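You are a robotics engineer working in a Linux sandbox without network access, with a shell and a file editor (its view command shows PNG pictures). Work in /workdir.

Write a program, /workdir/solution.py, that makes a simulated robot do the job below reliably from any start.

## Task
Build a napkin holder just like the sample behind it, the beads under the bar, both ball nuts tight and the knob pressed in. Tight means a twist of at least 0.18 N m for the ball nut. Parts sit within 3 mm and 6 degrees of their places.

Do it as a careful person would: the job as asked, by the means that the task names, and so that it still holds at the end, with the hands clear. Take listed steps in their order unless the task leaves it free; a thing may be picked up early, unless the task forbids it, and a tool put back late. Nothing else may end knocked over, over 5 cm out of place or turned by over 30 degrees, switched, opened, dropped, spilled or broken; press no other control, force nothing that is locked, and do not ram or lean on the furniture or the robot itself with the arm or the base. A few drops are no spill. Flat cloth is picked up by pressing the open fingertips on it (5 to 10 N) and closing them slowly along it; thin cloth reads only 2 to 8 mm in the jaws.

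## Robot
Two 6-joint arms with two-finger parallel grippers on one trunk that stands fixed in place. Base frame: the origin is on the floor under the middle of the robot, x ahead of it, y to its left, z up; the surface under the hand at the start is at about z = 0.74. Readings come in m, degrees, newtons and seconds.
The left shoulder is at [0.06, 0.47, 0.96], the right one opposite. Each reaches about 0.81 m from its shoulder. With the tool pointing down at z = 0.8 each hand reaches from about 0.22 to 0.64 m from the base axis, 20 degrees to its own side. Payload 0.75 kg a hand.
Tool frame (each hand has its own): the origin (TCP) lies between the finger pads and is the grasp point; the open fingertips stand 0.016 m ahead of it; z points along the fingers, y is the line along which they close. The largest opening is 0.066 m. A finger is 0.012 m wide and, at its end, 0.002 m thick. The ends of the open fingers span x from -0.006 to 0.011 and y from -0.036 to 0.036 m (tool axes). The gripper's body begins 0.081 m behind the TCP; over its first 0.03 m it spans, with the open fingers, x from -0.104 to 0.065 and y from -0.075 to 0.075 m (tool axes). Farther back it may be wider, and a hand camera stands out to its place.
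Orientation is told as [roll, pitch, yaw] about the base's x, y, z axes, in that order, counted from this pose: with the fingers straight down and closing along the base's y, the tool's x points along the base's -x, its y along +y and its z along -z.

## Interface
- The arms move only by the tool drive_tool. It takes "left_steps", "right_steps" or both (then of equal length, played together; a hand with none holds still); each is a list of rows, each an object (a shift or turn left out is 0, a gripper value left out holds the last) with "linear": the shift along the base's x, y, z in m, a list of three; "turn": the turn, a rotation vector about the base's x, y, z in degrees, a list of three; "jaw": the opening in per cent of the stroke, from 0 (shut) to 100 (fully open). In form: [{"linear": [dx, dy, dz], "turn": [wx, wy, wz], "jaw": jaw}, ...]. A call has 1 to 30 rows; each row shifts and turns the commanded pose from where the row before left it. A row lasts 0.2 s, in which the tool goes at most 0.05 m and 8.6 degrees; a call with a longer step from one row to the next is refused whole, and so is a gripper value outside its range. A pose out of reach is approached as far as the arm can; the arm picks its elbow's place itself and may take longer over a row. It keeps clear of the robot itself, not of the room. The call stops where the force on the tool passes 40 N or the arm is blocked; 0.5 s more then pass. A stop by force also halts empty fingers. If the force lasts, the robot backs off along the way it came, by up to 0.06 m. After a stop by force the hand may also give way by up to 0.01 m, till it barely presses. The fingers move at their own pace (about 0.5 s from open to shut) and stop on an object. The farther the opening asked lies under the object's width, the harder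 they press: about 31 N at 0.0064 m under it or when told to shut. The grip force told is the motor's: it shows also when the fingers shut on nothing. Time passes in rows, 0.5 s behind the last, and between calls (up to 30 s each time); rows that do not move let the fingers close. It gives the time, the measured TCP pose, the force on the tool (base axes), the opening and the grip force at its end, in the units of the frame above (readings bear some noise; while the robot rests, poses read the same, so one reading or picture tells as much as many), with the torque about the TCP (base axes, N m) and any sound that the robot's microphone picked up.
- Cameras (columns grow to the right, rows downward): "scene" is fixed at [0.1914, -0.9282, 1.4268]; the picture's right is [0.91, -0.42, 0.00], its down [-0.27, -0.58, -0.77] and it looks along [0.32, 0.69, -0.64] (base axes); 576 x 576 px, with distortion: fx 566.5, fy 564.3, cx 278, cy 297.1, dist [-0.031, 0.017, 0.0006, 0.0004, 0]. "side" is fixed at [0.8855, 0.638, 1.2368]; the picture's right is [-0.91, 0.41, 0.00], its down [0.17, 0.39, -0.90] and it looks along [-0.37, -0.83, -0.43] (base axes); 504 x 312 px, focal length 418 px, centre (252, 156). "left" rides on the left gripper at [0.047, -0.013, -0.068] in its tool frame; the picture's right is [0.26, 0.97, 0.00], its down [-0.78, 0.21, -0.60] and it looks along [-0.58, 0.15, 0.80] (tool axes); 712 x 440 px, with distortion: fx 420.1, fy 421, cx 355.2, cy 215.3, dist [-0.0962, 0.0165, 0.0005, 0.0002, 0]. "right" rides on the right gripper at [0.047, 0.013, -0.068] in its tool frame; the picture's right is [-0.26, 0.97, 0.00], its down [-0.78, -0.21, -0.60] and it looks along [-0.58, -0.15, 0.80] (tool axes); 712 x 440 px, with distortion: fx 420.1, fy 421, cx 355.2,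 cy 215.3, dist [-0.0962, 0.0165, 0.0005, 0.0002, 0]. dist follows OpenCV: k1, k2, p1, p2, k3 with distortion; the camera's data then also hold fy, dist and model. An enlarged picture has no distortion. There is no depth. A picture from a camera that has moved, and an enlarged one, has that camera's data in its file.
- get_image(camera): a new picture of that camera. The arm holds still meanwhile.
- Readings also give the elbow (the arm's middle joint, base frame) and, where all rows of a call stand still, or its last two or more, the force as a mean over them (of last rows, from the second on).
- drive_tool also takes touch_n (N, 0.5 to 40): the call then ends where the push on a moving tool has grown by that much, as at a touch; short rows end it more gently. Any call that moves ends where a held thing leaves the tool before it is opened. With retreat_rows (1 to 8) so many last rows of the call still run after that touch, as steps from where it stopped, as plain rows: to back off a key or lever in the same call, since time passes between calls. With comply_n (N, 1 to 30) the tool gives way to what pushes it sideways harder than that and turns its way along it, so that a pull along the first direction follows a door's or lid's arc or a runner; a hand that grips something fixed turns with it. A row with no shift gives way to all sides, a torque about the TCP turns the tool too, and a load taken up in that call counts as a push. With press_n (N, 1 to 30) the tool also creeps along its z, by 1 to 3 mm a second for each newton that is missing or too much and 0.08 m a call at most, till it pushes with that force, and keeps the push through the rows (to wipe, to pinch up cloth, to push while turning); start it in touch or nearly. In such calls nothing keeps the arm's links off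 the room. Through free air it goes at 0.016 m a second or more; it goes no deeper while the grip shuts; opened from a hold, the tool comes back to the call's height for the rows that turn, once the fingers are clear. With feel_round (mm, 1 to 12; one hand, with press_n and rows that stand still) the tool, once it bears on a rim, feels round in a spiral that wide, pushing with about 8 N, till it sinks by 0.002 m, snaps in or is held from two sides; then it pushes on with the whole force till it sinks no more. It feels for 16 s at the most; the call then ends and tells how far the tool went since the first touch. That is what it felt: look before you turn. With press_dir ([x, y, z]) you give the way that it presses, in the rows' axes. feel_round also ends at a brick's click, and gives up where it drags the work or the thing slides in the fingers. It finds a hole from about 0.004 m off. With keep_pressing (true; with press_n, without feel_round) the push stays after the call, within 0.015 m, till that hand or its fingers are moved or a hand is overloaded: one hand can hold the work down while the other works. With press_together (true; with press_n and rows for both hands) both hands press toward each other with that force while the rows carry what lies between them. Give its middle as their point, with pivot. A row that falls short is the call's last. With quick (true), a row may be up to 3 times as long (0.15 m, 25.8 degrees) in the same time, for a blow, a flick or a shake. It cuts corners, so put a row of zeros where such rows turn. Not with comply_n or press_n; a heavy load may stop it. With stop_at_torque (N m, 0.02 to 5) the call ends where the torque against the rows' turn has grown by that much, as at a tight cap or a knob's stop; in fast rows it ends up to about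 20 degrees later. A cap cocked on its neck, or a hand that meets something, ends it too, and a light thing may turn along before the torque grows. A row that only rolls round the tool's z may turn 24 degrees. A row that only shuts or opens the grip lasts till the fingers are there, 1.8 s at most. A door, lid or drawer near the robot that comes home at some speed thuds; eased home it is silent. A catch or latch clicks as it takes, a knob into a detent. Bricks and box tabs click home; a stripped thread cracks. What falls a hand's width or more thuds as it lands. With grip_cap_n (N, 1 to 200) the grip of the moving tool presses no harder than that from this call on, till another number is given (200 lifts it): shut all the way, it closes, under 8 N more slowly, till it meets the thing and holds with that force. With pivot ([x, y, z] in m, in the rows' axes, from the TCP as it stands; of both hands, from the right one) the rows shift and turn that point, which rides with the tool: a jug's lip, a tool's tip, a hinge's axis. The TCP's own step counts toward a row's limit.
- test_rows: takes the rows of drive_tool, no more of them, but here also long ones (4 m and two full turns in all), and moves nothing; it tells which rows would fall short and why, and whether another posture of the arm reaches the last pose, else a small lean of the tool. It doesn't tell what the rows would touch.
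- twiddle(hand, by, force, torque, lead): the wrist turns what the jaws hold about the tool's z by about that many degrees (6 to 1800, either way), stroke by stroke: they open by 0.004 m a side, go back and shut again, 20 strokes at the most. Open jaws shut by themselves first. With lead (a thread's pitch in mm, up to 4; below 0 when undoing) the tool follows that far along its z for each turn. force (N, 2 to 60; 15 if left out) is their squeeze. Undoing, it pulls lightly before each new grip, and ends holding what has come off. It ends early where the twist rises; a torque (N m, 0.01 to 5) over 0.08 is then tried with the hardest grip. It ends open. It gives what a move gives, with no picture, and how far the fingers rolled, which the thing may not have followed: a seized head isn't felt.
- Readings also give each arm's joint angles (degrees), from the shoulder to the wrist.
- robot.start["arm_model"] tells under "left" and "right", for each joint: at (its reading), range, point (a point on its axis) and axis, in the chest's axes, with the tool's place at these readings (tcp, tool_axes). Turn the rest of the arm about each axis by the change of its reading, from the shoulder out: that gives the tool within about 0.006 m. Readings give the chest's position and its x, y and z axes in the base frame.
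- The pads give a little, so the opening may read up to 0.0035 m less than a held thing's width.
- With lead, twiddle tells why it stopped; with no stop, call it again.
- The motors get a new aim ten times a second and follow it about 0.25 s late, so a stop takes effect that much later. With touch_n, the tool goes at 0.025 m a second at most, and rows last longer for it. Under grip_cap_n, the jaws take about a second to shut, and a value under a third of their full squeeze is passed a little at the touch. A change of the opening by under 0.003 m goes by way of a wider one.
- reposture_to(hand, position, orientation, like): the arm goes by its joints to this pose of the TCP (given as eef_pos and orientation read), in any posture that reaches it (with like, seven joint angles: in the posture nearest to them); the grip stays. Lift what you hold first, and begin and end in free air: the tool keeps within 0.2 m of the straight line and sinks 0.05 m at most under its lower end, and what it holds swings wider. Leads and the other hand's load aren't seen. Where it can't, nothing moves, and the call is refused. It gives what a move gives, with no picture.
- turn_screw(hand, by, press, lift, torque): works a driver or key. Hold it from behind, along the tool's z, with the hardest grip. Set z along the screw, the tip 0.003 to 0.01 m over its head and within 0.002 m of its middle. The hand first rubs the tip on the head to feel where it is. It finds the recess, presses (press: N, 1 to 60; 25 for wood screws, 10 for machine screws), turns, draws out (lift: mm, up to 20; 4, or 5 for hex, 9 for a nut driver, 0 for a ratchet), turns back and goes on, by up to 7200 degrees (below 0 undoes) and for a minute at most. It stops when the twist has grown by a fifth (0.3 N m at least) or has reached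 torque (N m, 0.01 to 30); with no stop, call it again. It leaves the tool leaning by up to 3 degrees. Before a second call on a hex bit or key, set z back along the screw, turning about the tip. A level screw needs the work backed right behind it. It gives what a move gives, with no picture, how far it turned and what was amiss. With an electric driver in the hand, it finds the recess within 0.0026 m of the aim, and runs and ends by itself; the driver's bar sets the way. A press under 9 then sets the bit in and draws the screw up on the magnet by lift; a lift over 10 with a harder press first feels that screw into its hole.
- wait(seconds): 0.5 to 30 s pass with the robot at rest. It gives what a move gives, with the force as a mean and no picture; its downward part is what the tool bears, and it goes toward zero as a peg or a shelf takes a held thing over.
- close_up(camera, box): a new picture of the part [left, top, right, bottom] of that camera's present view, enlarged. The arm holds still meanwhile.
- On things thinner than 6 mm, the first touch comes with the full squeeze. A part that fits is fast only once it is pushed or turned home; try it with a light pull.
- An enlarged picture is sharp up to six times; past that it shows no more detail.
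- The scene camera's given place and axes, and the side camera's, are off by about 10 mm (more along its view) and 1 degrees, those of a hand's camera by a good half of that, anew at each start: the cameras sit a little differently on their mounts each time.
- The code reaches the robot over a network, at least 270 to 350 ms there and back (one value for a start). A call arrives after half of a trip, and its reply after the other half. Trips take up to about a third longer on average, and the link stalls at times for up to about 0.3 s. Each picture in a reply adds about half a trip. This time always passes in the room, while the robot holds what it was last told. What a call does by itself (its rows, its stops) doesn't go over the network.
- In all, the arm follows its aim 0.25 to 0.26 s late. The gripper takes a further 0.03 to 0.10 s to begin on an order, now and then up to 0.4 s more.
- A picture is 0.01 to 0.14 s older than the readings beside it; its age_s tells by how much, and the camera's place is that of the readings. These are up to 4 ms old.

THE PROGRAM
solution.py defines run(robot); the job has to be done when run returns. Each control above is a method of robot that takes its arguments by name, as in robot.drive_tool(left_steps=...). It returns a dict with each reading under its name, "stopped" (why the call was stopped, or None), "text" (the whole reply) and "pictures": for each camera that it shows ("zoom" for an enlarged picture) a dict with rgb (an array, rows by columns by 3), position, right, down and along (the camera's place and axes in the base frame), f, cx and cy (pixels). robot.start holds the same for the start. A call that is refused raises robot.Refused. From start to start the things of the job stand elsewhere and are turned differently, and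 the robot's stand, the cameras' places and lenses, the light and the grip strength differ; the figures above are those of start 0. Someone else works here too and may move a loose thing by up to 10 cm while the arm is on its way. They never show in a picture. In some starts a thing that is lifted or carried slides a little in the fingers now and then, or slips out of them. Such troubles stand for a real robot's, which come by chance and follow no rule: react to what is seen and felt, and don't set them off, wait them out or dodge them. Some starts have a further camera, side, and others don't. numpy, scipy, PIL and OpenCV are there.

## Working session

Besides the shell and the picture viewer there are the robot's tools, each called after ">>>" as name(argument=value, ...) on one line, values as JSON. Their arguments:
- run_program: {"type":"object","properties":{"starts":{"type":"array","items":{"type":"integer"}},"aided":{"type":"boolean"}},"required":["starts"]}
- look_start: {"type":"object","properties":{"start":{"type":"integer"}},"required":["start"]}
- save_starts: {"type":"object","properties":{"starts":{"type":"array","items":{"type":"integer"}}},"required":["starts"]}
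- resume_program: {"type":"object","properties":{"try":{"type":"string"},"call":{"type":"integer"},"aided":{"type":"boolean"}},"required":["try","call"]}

Start 0 reads:
time: 0.0
left_eef_pos: [0.2738, 0.0944, 1.0639]
left_orientation: [1.1, 0.6, -0.2]
left_force: [0.0, -0.3, 0.5]
left_moment: [-0.01, 0.0, 0.01]
left_gripper_width: 0.0658
left_finger_force: 0.0
left_joint angles: [60.4, 15.6, 0.0, 68.5, 0.0, 97.1, 60.1]
left_elbow: [0.1271, 0.3508, 1.2303]
right_eef_pos: [0.3317, -0.12, 1.0055]
right_orientation: [-1.0, 0.8, 0.2]
right_force: [-0.2, -0.8, 0.3]
right_moment: [-0.01, -0.02, 0.02]
right_gripper_width: 0.066
right_finger_force: 0.1
right_joint angles: [52.2, 17.9, 0.0, 76.4, 0.1, 87.1, 51.9]
right_elbow: [0.151, -0.3526, 1.2267]
chest position: [-0.0002, -0.0001, 0.9598]
chest axes: [[1.0, 0.0, 0.0], [0.0, 1.0, 0.0], [0.0, 0.0, 1.0]]
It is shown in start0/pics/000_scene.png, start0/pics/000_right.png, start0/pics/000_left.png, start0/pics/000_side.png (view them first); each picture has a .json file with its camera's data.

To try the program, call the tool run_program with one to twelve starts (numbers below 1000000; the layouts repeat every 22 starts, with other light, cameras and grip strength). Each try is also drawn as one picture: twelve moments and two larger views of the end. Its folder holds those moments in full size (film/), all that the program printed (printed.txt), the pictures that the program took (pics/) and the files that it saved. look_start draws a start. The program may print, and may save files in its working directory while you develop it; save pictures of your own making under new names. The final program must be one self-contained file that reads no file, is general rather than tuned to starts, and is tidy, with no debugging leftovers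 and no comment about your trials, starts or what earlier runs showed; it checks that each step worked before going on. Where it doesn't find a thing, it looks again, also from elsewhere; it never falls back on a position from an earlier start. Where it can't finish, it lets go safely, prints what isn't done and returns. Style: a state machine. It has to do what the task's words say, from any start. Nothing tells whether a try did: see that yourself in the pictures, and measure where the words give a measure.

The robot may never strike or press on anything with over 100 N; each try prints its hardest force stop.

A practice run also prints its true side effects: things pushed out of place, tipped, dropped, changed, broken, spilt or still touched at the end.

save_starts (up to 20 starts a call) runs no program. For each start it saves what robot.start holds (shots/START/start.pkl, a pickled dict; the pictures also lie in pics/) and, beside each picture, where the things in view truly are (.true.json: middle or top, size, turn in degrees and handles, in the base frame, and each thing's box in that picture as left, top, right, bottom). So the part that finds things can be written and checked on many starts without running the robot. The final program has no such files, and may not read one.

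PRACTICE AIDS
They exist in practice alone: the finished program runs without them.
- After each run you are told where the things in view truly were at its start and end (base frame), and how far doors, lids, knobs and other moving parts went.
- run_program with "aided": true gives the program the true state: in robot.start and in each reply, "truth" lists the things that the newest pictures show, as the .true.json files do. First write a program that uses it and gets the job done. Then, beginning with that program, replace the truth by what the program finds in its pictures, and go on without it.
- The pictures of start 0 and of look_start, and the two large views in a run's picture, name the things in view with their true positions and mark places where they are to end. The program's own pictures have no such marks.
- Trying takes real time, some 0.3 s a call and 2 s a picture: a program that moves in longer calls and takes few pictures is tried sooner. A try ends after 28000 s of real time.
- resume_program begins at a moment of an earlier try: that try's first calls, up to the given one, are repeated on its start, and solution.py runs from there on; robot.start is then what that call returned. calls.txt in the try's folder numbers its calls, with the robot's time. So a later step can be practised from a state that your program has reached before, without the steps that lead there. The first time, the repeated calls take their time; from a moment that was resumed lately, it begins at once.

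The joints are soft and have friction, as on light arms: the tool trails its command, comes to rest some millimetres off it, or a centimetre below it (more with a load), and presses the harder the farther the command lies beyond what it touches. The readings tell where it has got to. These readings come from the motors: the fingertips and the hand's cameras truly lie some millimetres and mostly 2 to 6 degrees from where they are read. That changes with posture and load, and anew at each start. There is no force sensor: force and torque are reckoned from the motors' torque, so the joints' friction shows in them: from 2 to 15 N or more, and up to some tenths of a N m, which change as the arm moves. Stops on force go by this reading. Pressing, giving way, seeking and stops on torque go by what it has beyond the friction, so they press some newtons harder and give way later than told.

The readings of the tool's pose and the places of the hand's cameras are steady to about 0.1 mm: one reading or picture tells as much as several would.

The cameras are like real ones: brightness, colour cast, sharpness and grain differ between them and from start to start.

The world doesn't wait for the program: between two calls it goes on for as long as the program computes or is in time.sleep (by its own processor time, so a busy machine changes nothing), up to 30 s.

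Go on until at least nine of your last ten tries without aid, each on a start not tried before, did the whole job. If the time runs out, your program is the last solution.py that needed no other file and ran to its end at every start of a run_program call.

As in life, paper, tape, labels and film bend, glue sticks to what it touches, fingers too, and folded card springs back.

```bash
cd /workdir; ls -laR . | head -50; nproc; free -g; python3 -c "import sys,numpy,scipy,cv2;print(sys.version,numpy.__version__,scipy.__version__,cv2.__version__)"; cat start0/pics/*.json
```

```text
.:
total 16
drwxr-xr-x  4 agent agent 4096 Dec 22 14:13 .
drwxr-xr-x 22 root  root  4096 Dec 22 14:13 ..
drwxr-xr-x  2 agent agent 4096 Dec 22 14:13 pics
drwxr-xr-x  3 agent agent 4096 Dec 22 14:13 start0

./pics:
total 8
drwxr-xr-x 2 agent agent 4096 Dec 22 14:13 .
drwxr-xr-x 4 agent agent 4096 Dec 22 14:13 ..

./start0:
total 12
drwxr-xr-x 3 agent agent 4096 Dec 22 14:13 .
drwxr-xr-x 4 agent agent 4096 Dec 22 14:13 ..
drwxr-xr-x 2 agent agent 4096 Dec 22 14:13 pics

./start0/pics:
total 1396
drwxr-xr-x 2 agent agent   4096 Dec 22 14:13 .
drwxr-xr-x 3 agent agent   4096 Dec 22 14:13 ..
-rw-r--r-- 1 agent agent    276 Jan  1  1970 000_left.json
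-rw-r--r-- 1 agent agent 358045 Jan  1  1970 000_left.png
-rw-r--r-- 1 agent agent    276 Jan  1  1970 000_right.json
-rw-r--r-- 1 agent agent 359483 Jan  1  1970 000_right.png
-rw-r--r-- 1 agent agent    274 Jan  1  1970 000_scene.json
-rw-r--r-- 1 agent agent 428739 Jan  1  1970 000_scene.png
-rw-r--r-- 1 agent agent    194 Jan  1  1970 000_side.json
-rw-r--r-- 1 agent agent 250591 Jan  1  1970 000_side.png
2
               total        used        free      shared  buff/cache   available
Mem:               3           0           3           0           0           3
Swap:              0           0           0
3.13.15 (main, Aug  5 2026, 12:25:43) [GCC 15.3.0] 2.3.5 1.16.1 4.12.0
{"position": [0.2273, 0.0806, 1.1334], "right": [-0.2518, 0.9675, 0.0221], "down": [0.7832, 0.1903, 0.5919], "along": [0.5686, 0.1664, -0.8057], "f": 420.1, "cx": 355.2, "cy": 215.3, "fy": 421.0, "dist": [-0.0962, 0.0165, 0.0005, 0.0002, 0], "model": "radial", "age_s": 0.133}{"position": [0.2853, -0.106, 1.0741], "right": [0.2528, 0.9673, -0.02], "down": [0.7857, -0.1932, 0.5878], "along": [0.5647, -0.1643, -0.8088], "f": 420.1, "cx": 355.2, "cy": 215.3, "fy": 421.0, "dist": [-0.0962, 0.0165, 0.0005, 0.0002, 0], "model": "radial", "age_s": 0.141}{"position": [0.1914, -0.9282, 1.4268], "right": [0.9078, -0.4194, 0.0], "down": [-0.2701, -0.5847, -0.765], "along": [0.3208, 0.6945, -0.6441], "f": 566.5, "cx": 278.0, "cy": 297.1, "fy": 564.3, "dist": [-0.031, 0.017, 0.0006, 0.0004, 0], "model": "radial", "age_s": 0.141}{"position": [0.8855, 0.638, 1.2368], "right": [-0.913, 0.408, 0.0], "down": [0.1739, 0.3893, -0.9046], "along": [-0.369, -0.8259, -0.4263], "f": 418.1, "cx": 252.0, "cy": 156.0, "age_s": 0.117}
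```

View /workdir/start0/pics/000_scene.png

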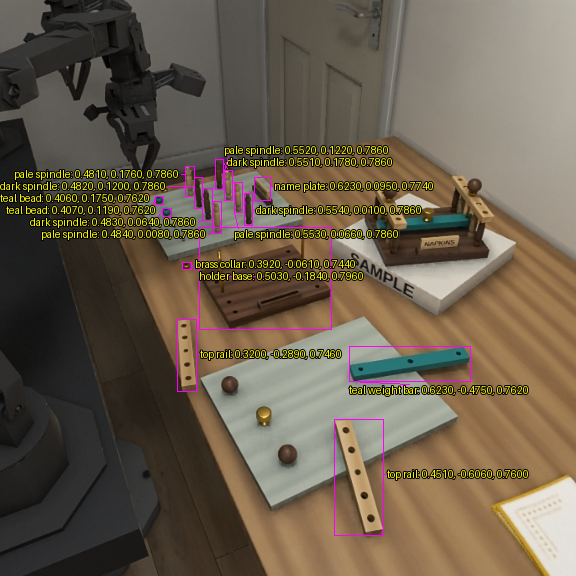

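View /workdir/start0/pics/000_right.png

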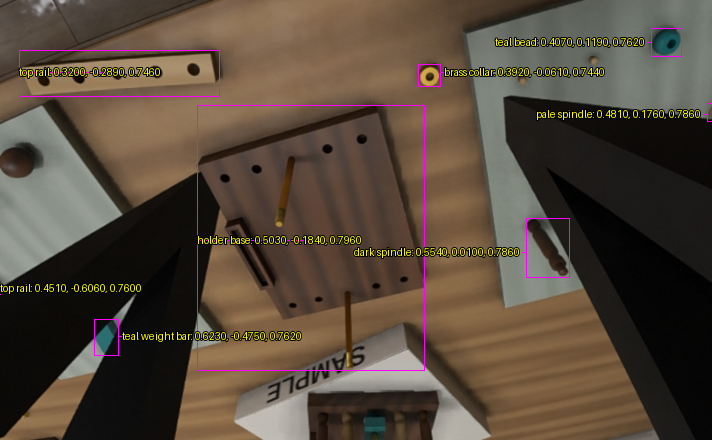

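View /workdir/start0/pics/000_left.png

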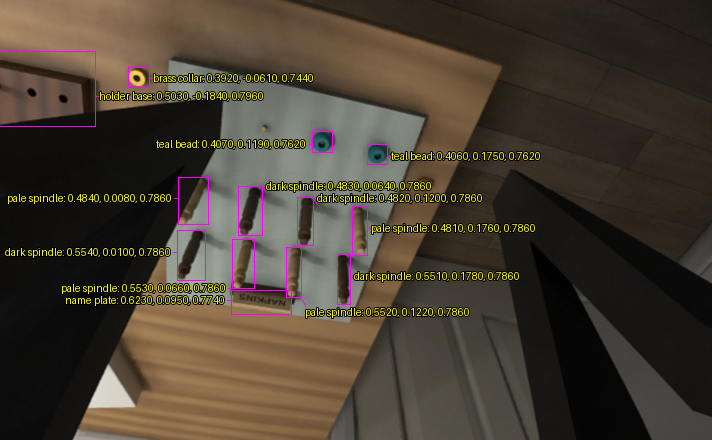

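View /workdir/start0/pics/000_side.png

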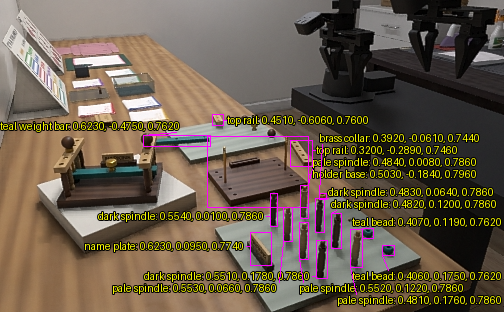

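>>> save_starts(starts=[0,1,2,3,4,5,6,7,8,9,10,11])

```text
shots/0: start.pkl, pics/000_scene.true.json, pics/000_right.true.json, pics/000_left.true.json, pics/000_side.true.json
shots/1: start.pkl, pics/000_scene.true.json, pics/000_right.true.json, pics/000_left.true.json, pics/000_side.true.json
shots/2: start.pkl, pics/000_scene.true.json, pics/000_right.true.json, pics/000_left.true.json, pics/000_side.true.json
shots/3: start.pkl, pics/000_scene.true.json, pics/000_right.true.json, pics/000_left.true.json, pics/000_side.true.json
shots/4: start.pkl, pics/000_scene.true.json, pics/000_right.true.json, pics/000_left.true.json, pics/000_side.true.json
shots/5: start.pkl, pics/000_scene.true.json, pics/000_right.true.json, pics/000_left.true.json, pics/000_side.true.json
shots/6: start.pkl, pics/000_scene.true.json, pics/000_right.true.json, pics/000_left.true.json, pics/000_side.true.json
shots/7: start.pkl, pics/000_scene.true.json, pics/000_right.true.json, pics/000_left.true.json, pics/000_side.true.json
shots/8: start.pkl, pics/000_scene.true.json, pics/000_right.true.json, pics/000_left.true.json, pics/000_side.true.json
shots/9: start.pkl, pics/000_scene.true.json, pics/000_right.true.json, pics/000_left.true.json, pics/000_side.true.json
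shots/10: start.pkl, pics/000_scene.true.json, pics/000_right.true.json, pics/000_left.true.json, pics/000_side.true.json
shots/11: start.pkl, pics/000_scene.true.json, pics/000_right.true.json, pics/000_left.true.json, pics/000_side.true.json
```

>>> save_starts(starts=[12,13,14,15,16,17,18,19,20,21,22,23])

```text
shots/12: start.pkl, pics/000_scene.true.json, pics/000_right.true.json, pics/000_left.true.json, pics/000_side.true.json
shots/13: start.pkl, pics/000_scene.true.json, pics/000_right.true.json, pics/000_left.true.json, pics/000_side.true.json
shots/14: start.pkl, pics/000_scene.true.json, pics/000_right.true.json, pics/000_left.true.json, pics/000_side.true.json
shots/15: start.pkl, pics/000_scene.true.json, pics/000_right.true.json, pics/000_left.true.json, pics/000_side.true.json
shots/16: start.pkl, pics/000_scene.true.json, pics/000_right.true.json, pics/000_left.true.json, pics/000_side.true.json
shots/17: start.pkl, pics/000_scene.true.json, pics/000_right.true.json, pics/000_left.true.json, pics/000_side.true.json
shots/18: start.pkl, pics/000_scene.true.json, pics/000_right.true.json, pics/000_left.true.json, pics/000_side.true.json
shots/19: start.pkl, pics/000_scene.true.json, pics/000_right.true.json, pics/000_left.true.json, pics/000_side.true.json
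shots/20: start.pkl, pics/000_scene.true.json, pics/000_right.true.json, pics/000_left.true.json, pics/000_side.true.json
shots/21: start.pkl, pics/000_scene.true.json, pics/000_right.true.json, pics/000_left.true.json, pics/000_side.true.json
shots/22: start.pkl, pics/000_scene.true.json, pics/000_right.true.json, pics/000_left.true.json, pics/000_side.true.json
shots/23: start.pkl, pics/000_scene.true.json, pics/000_right.true.json, pics/000_left.true.json, pics/000_side.true.json
```

```bash
cd /workdir; ls -R shots/0; cat shots/0/pics/000_scene.true.json; python3 -c "
import pickle
s=pickle.load(open('shots/0/start.pkl','rb'))
for k,v in s.items():
    if k=='pictures':
        for c,p in v.items(): print(c,{a:(b.shape if a=='rgb' else b) for a,b in p.items()})
    else: print(k,repr(v))
"
```

```text
shots/0:
pics
start.pkl

shots/0/pics:
000_left.json
000_left.png
000_left.true.json
000_right.json
000_right.png
000_right.true.json
000_scene.json
000_scene.png
000_scene.true.json
000_side.json
000_side.png
000_side.true.json
{"time_s": 0.0, "things": [{"name": "holder base", "centre": [0.503, -0.184, 0.796], "size": [0.196, 0.156, 0.111], "yaw": 0.0, "tilt": 0, "foot_top_z": [0.74, 0.851], "box": [199, 227, 331, 329]}, {"name": "teal bead", "centre": [0.406, 0.175, 0.762], "size": [0.019, 0.018, 0.012], "yaw": -89.0, "tilt": 0, "foot_top_z": [0.756, 0.768], "box": [155, 196, 163, 204]}, {"name": "teal bead", "centre": [0.407, 0.119, 0.762], "size": [0.019, 0.018, 0.012], "yaw": -89.0, "tilt": 0, "foot_top_z": [0.756, 0.768], "box": [162, 208, 171, 216]}, {"name": "teal weight bar", "centre": [0.623, -0.475, 0.762], "size": [0.188, 0.024, 0.012], "yaw": -13.0, "tilt": 0, "foot_top_z": [0.756, 0.768], "box": [349, 346, 470, 381]}, {"name": "name plate", "centre": [0.623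, 0.095, 0.774], "size": [0.07, 0.006, 0.028], "yaw": -89.0, "tilt": 0, "foot_top_z": [0.76, 0.788], "box": [254, 177, 270, 200]}, {"name": "dark spindle", "centre": [0.551, 0.178, 0.786], "size": [0.013, 0.013, 0.081], "yaw": -89.0, "tilt": 0, "foot_top_z": [0.745, 0.826], "box": [215, 159, 223, 189]}, {"name": "dark spindle", "centre": [0.554, 0.01, 0.786], "size": [0.013, 0.013, 0.081], "yaw": -89.0, "tilt": 0, "foot_top_z": [0.745, 0.826], "box": [244, 193, 252, 225]}, {"name": "dark spindle", "centre": [0.482, 0.12, 0.786], "size": [0.013, 0.013, 0.081], "yaw": -89.0, "tilt": 0, "foot_top_z": [0.745, 0.826], "box": [194, 177, 202, 208]}, {"name": "dark spindle", "centre": [0.483, 0.064, 0.786], "size": [0.013, 0.013, 0.081], "yaw": -89.0, "tilt": 0, "foot_top_z": [0.745, 0.826], "box": [202, 188, 212, 220]}, {"name": "pale spindle", "centre": [0.552, 0.122, 0.786], "size": [0.013, 0.013, 0.081], "yaw": -89.0, "tilt": 0, "foot_top_z": [0.745, 0.826], "box": [224, 170, 232, 200]}, {"name": "pale spindle", "centre": [0.553, 0.066, 0.786], "size": [0.013, 0.013, 0.081], "yaw": -89.0, "tilt": 0, "foot_top_z": [0.745, 0.826], "box": [234, 182, 242, 212]}, {"name": "pale spindle", "centre": [0.481, 0.176, 0.786], "size": [0.013, 0.013, 0.081], "yaw": -89.0, "tilt": 0, "foot_top_z": [0.745, 0.826], "box": [185, 166, 194, 196]}, {"name": "pale spindle", "centre": [0.484, 0.008, 0.786], "size": [0.013, 0.013, 0.081], "yaw": -89.0, "tilt": 0, "foot_top_z": [0.745, 0.826], "box": [212, 201, 221, 233]}, {"name": "top rail", "centre": [0.32, -0.289, 0.746], "size": [0.15, 0.022, 0.012], "yaw": 76.0, "tilt": 0, "foot_top_z": [0.74, 0.752], "box": [177, 319, 196, 391]}, {"name": "top rail", "centre": [0.451, -0.606, 0.76], "size": [0.15, 0.022, 0.012], "yaw": -104.0, "tilt": 11, "foot_top_z":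 [0.74, 0.779], "box": [334, 419, 383, 535]}, {"name": "brass collar", "centre": [0.392, -0.061, 0.744], "size": [0.016, 0.015, 0.008], "yaw": 93.0, "tilt": 0, "foot_top_z": [0.74, 0.748], "box": [182, 262, 191, 269]}]}stopped None
text 'time: 0.0\nleft_eef_pos: [0.2738, 0.0944, 1.0639]\nleft_orientation: [1.1, 0.6, -0.2]\nleft_force: [0.0, -0.3, 0.5]\nleft_moment: [-0.01, 0.0, 0.01]\nleft_gripper_width: 0.0658\nleft_finger_force: 0.0\nleft_joint angles: [60.4, 15.6, 0.0, 68.5, 0.0, 97.1, 60.1]\nleft_elbow: [0.1271, 0.3508, 1.2303]\nright_eef_pos: [0.3317, -0.12, 1.0055]\nright_orientation: [-1.0, 0.8, 0.2]\nright_force: [-0.2, -0.8, 0.3]\nright_moment: [-0.01, -0.02, 0.02]\nright_gripper_width: 0.066\nright_finger_force: 0.1\nright_joint angles: [52.2, 17.9, 0.0, 76.4, 0.1, 87.1, 51.9]\nright_elbow: [0.151, -0.3526, 1.2267]\nchest position: [-0.0002, -0.0001, 0.9598]\nchest axes: [[1.0, 0.0, 0.0], [0.0, 1.0, 0.0], [0.0, 0.0, 1.0]]'
time 0.0
left_eef_pos [0.2738, 0.0944, 1.0639]
left_orientation [1.1, 0.6, -0.2]
left_force [0.0, -0.3, 0.5]
left_moment [-0.01, 0.0, 0.01]
left_gripper_width 0.0658
left_finger_force 0.0
left_joint angles [60.4, 15.6, 0.0, 68.5, 0.0, 97.1, 60.1]
left_elbow [0.1271, 0.3508, 1.2303]
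right_eef_pos [0.3317, -0.12, 1.0055]
right_orientation [-1.0, 0.8, 0.2]
right_force [-0.2, -0.8, 0.3]
right_moment [-0.01, -0.02, 0.02]
right_gripper_width 0.066
right_finger_force 0.1
right_joint angles [52.2, 17.9, 0.0, 76.4, 0.1, 87.1, 51.9]
right_elbow [0.151, -0.3526, 1.2267]
chest position [-0.0002, -0.0001, 0.9598]
chest axes [[1.0, 0.0, 0.0], [0.0, 1.0, 0.0], [0.0, 0.0, 1.0]]
scene {'position': array([ 0.1914, -0.9282,  1.4268]), 'right': array([ 0.9078, -0.4194,  0.    ]), 'down': array([-0.2701, -0.5847, -0.765 ]), 'along': array([ 0.3208,  0.6945, -0.6441]), 'f': 566.5, 'cx': 278.0, 'cy': 297.1, 'fy': 564.3, 'dist': array([-0.031 ,  0.017 ,  0.0006,  0.0004,  0.    ]), 'model': 'radial', 'age_s': 0.141, 'rgb': (576, 576, 3)}
right {'position': array([ 0.2853, -0.106 ,  1.0741]), 'right': array([ 0.2528,  0.9673, -0.02  ]), 'down': array([ 0.7857, -0.1932,  0.5878]), 'along': array([ 0.5647, -0.1643, -0.8088]), 'f': 420.1, 'cx': 355.2, 'cy': 215.3, 'fy': 421.0, 'dist': array([-0.0962,  0.0165,  0.0005,  0.0002,  0.    ]), 'model': 'radial', 'age_s': 0.141, 'rgb': (440, 712, 3)}
left {'position': array([0.2273, 0.0806, 1.1334]), 'right': array([-0.2518,  0.9675,  0.0221]), 'down': array([0.7832, 0.1903, 0.5919]), 'along': array([ 0.5686,  0.1664, -0.8057]), 'f': 420.1, 'cx': 355.2, 'cy': 215.3, 'fy': 421.0, 'dist': array([-0.0962,  0.0165,  0.0005,  0.0002,  0.    ]), 'model': 'radial', 'age_s': 0.133, 'rgb': (440, 712, 3)}
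side {'position': array([0.8855, 0.638 , 1.2368]), 'right': array([-0.913,  0.408,  0.   ]), 'down': array([ 0.1739,  0.3893, -0.9046]), 'along': array([-0.369 , -0.8259, -0.4263]), 'f': 418.1, 'cx': 252.0, 'cy': 156.0, 'age_s': 0.117, 'rgb': (312, 504, 3)}
arm_model {'left': {'at': [60.37, 15.62, 0.0, 68.49, 0.02, 97.14, 60.1], 'range': [[-175.0, 175.0], [-104.0, 70.0], [0.0, 0.0], [2.0, 178.0], [-175.0, 175.0], [-105.0, 126.0], [-175.0, 175.0]], 'point': [[0.06, 0.47, -0.0481], [0.06, 0.47, 0.0], [0.06, 0.47, 0.0], [0.1283, 0.3499, 0.2729], [0.2267, 0.177, 0.2934], [0.2759, 0.0905, 0.3037], [0.2747, 0.0925, 0.1989]], 'axis': [[0.0, 0.0, -1.0], [0.8692, 0.4945, 0.0], [0.0, 0.0, 0.0], [0.8692, 0.4945, 0.0], [-0.4919, 0.8646, -0.1026], [0.8692, 0.4944, -0.0003], [0.011, -0.0188, 0.9998]], 'slides': [False, False, False, False, False, False, False], 'tcp': [0.2737, 0.0943, 0.104], 'tool_axes': [[-0.9999, 0.0037, 0.0103], [0.0039, 0.9998, 0.0188], [-0.0102, 0.0188, -0.9998]]}, 'right': {'at': [52.16, 17.87, 0.0, 76.38, 0.07, 87.1, 51.92], 'range': [[-175.0, 175.0], [-104.0, 70.0], [0.0, 0.0], [2.0, 178.0], [-175.0, 175.0], [-105.0, 126.0], [-175.0, 175.0]], 'point': [[0.06, -0.47, -0.048], [0.06, -0.47, 0.0], [0.06, -0.47, 0.0], [0.1512, -0.3525, 0.2673], [0.2736, -0.195, 0.2524], [0.3348, -0.1163, 0.245], [0.3332, -0.1182, 0.1403]], 'axis': [[0.0, 0.0, 1.0], [-0.7897, 0.6135, 0.0], [0.0, 0.0, 0.0], [-0.7897, 0.6135, 0.0], [0.6118, 0.7875, -0.0742], [-0.7897, 0.6135, 0.0013], [-0.0156, -0.0179, -0.9997]], 'slides': [False, False, False, False, False, False, False], 'tcp': [0.3317, -0.1199, 0.0453], 'tool_axes': [[-0.9999, -0.0032, 0.0148], [-0.0034, 0.9998, -0.0179], [-0.0148, -0.0179, -0.9997]]}}
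```

```bash
cd /workdir; mkdir -p tools view; cat > tools/mont.py <<'E'
import pickle,sys,numpy as np,cv2
def mont(ims,cols):
    h=max(i.shape[0] for i in ims);w=max(i.shape[1] for i in ims)
    rows=(len(ims)+cols-1)//cols
    o=np.zeros((rows*h,cols*w,3),np.uint8)
    for k,i in enumerate(ims):
        o[k//cols*h:k//cols*h+i.shape[0],k%cols*w:k%cols*w+i.shape[1]]=i
    return o
if __name__=='__main__':
    for g in range(4):
        ims=[]
        for s in range(g*6,g*6+6):
            p=pickle.load(open(f'shots/{s}/start.pkl','rb'))
            im=p['scene']['rgb'][:,:,::-1].copy()
            cv2.putText(im,str(s)+(' side' if 'side' in p else ''),(5,25),0,0.8,(0,255,255),2)
            ims.append(im)
        cv2.imwrite(f'view/scene{g}.png',mont(ims,3))
E
python3 tools/mont.py
```

```text
Traceback (most recent call last):
  File "/workdir/tools/mont.py", line 14, in <module>
    im=p['scene']['rgb'][:,:,::-1].copy()
       ~^^^^^^^^^
KeyError: 'scene'
```

View /workdir/view/scene0.png

```text
The path /workdir/view/scene0.png does not exist. Please provide a valid path.
```

View /workdir/view/scene1.png

```text
The path /workdir/view/scene1.png does not exist. Please provide a valid path.
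```

```bash
cd /workdir; sed -i "s/p\['scene'\]/p['pictures']['scene']/; s/'side' in p/'side' in p['pictures']/" tools/mont.py; python3 tools/mont.py
```

```text
(no output)
```

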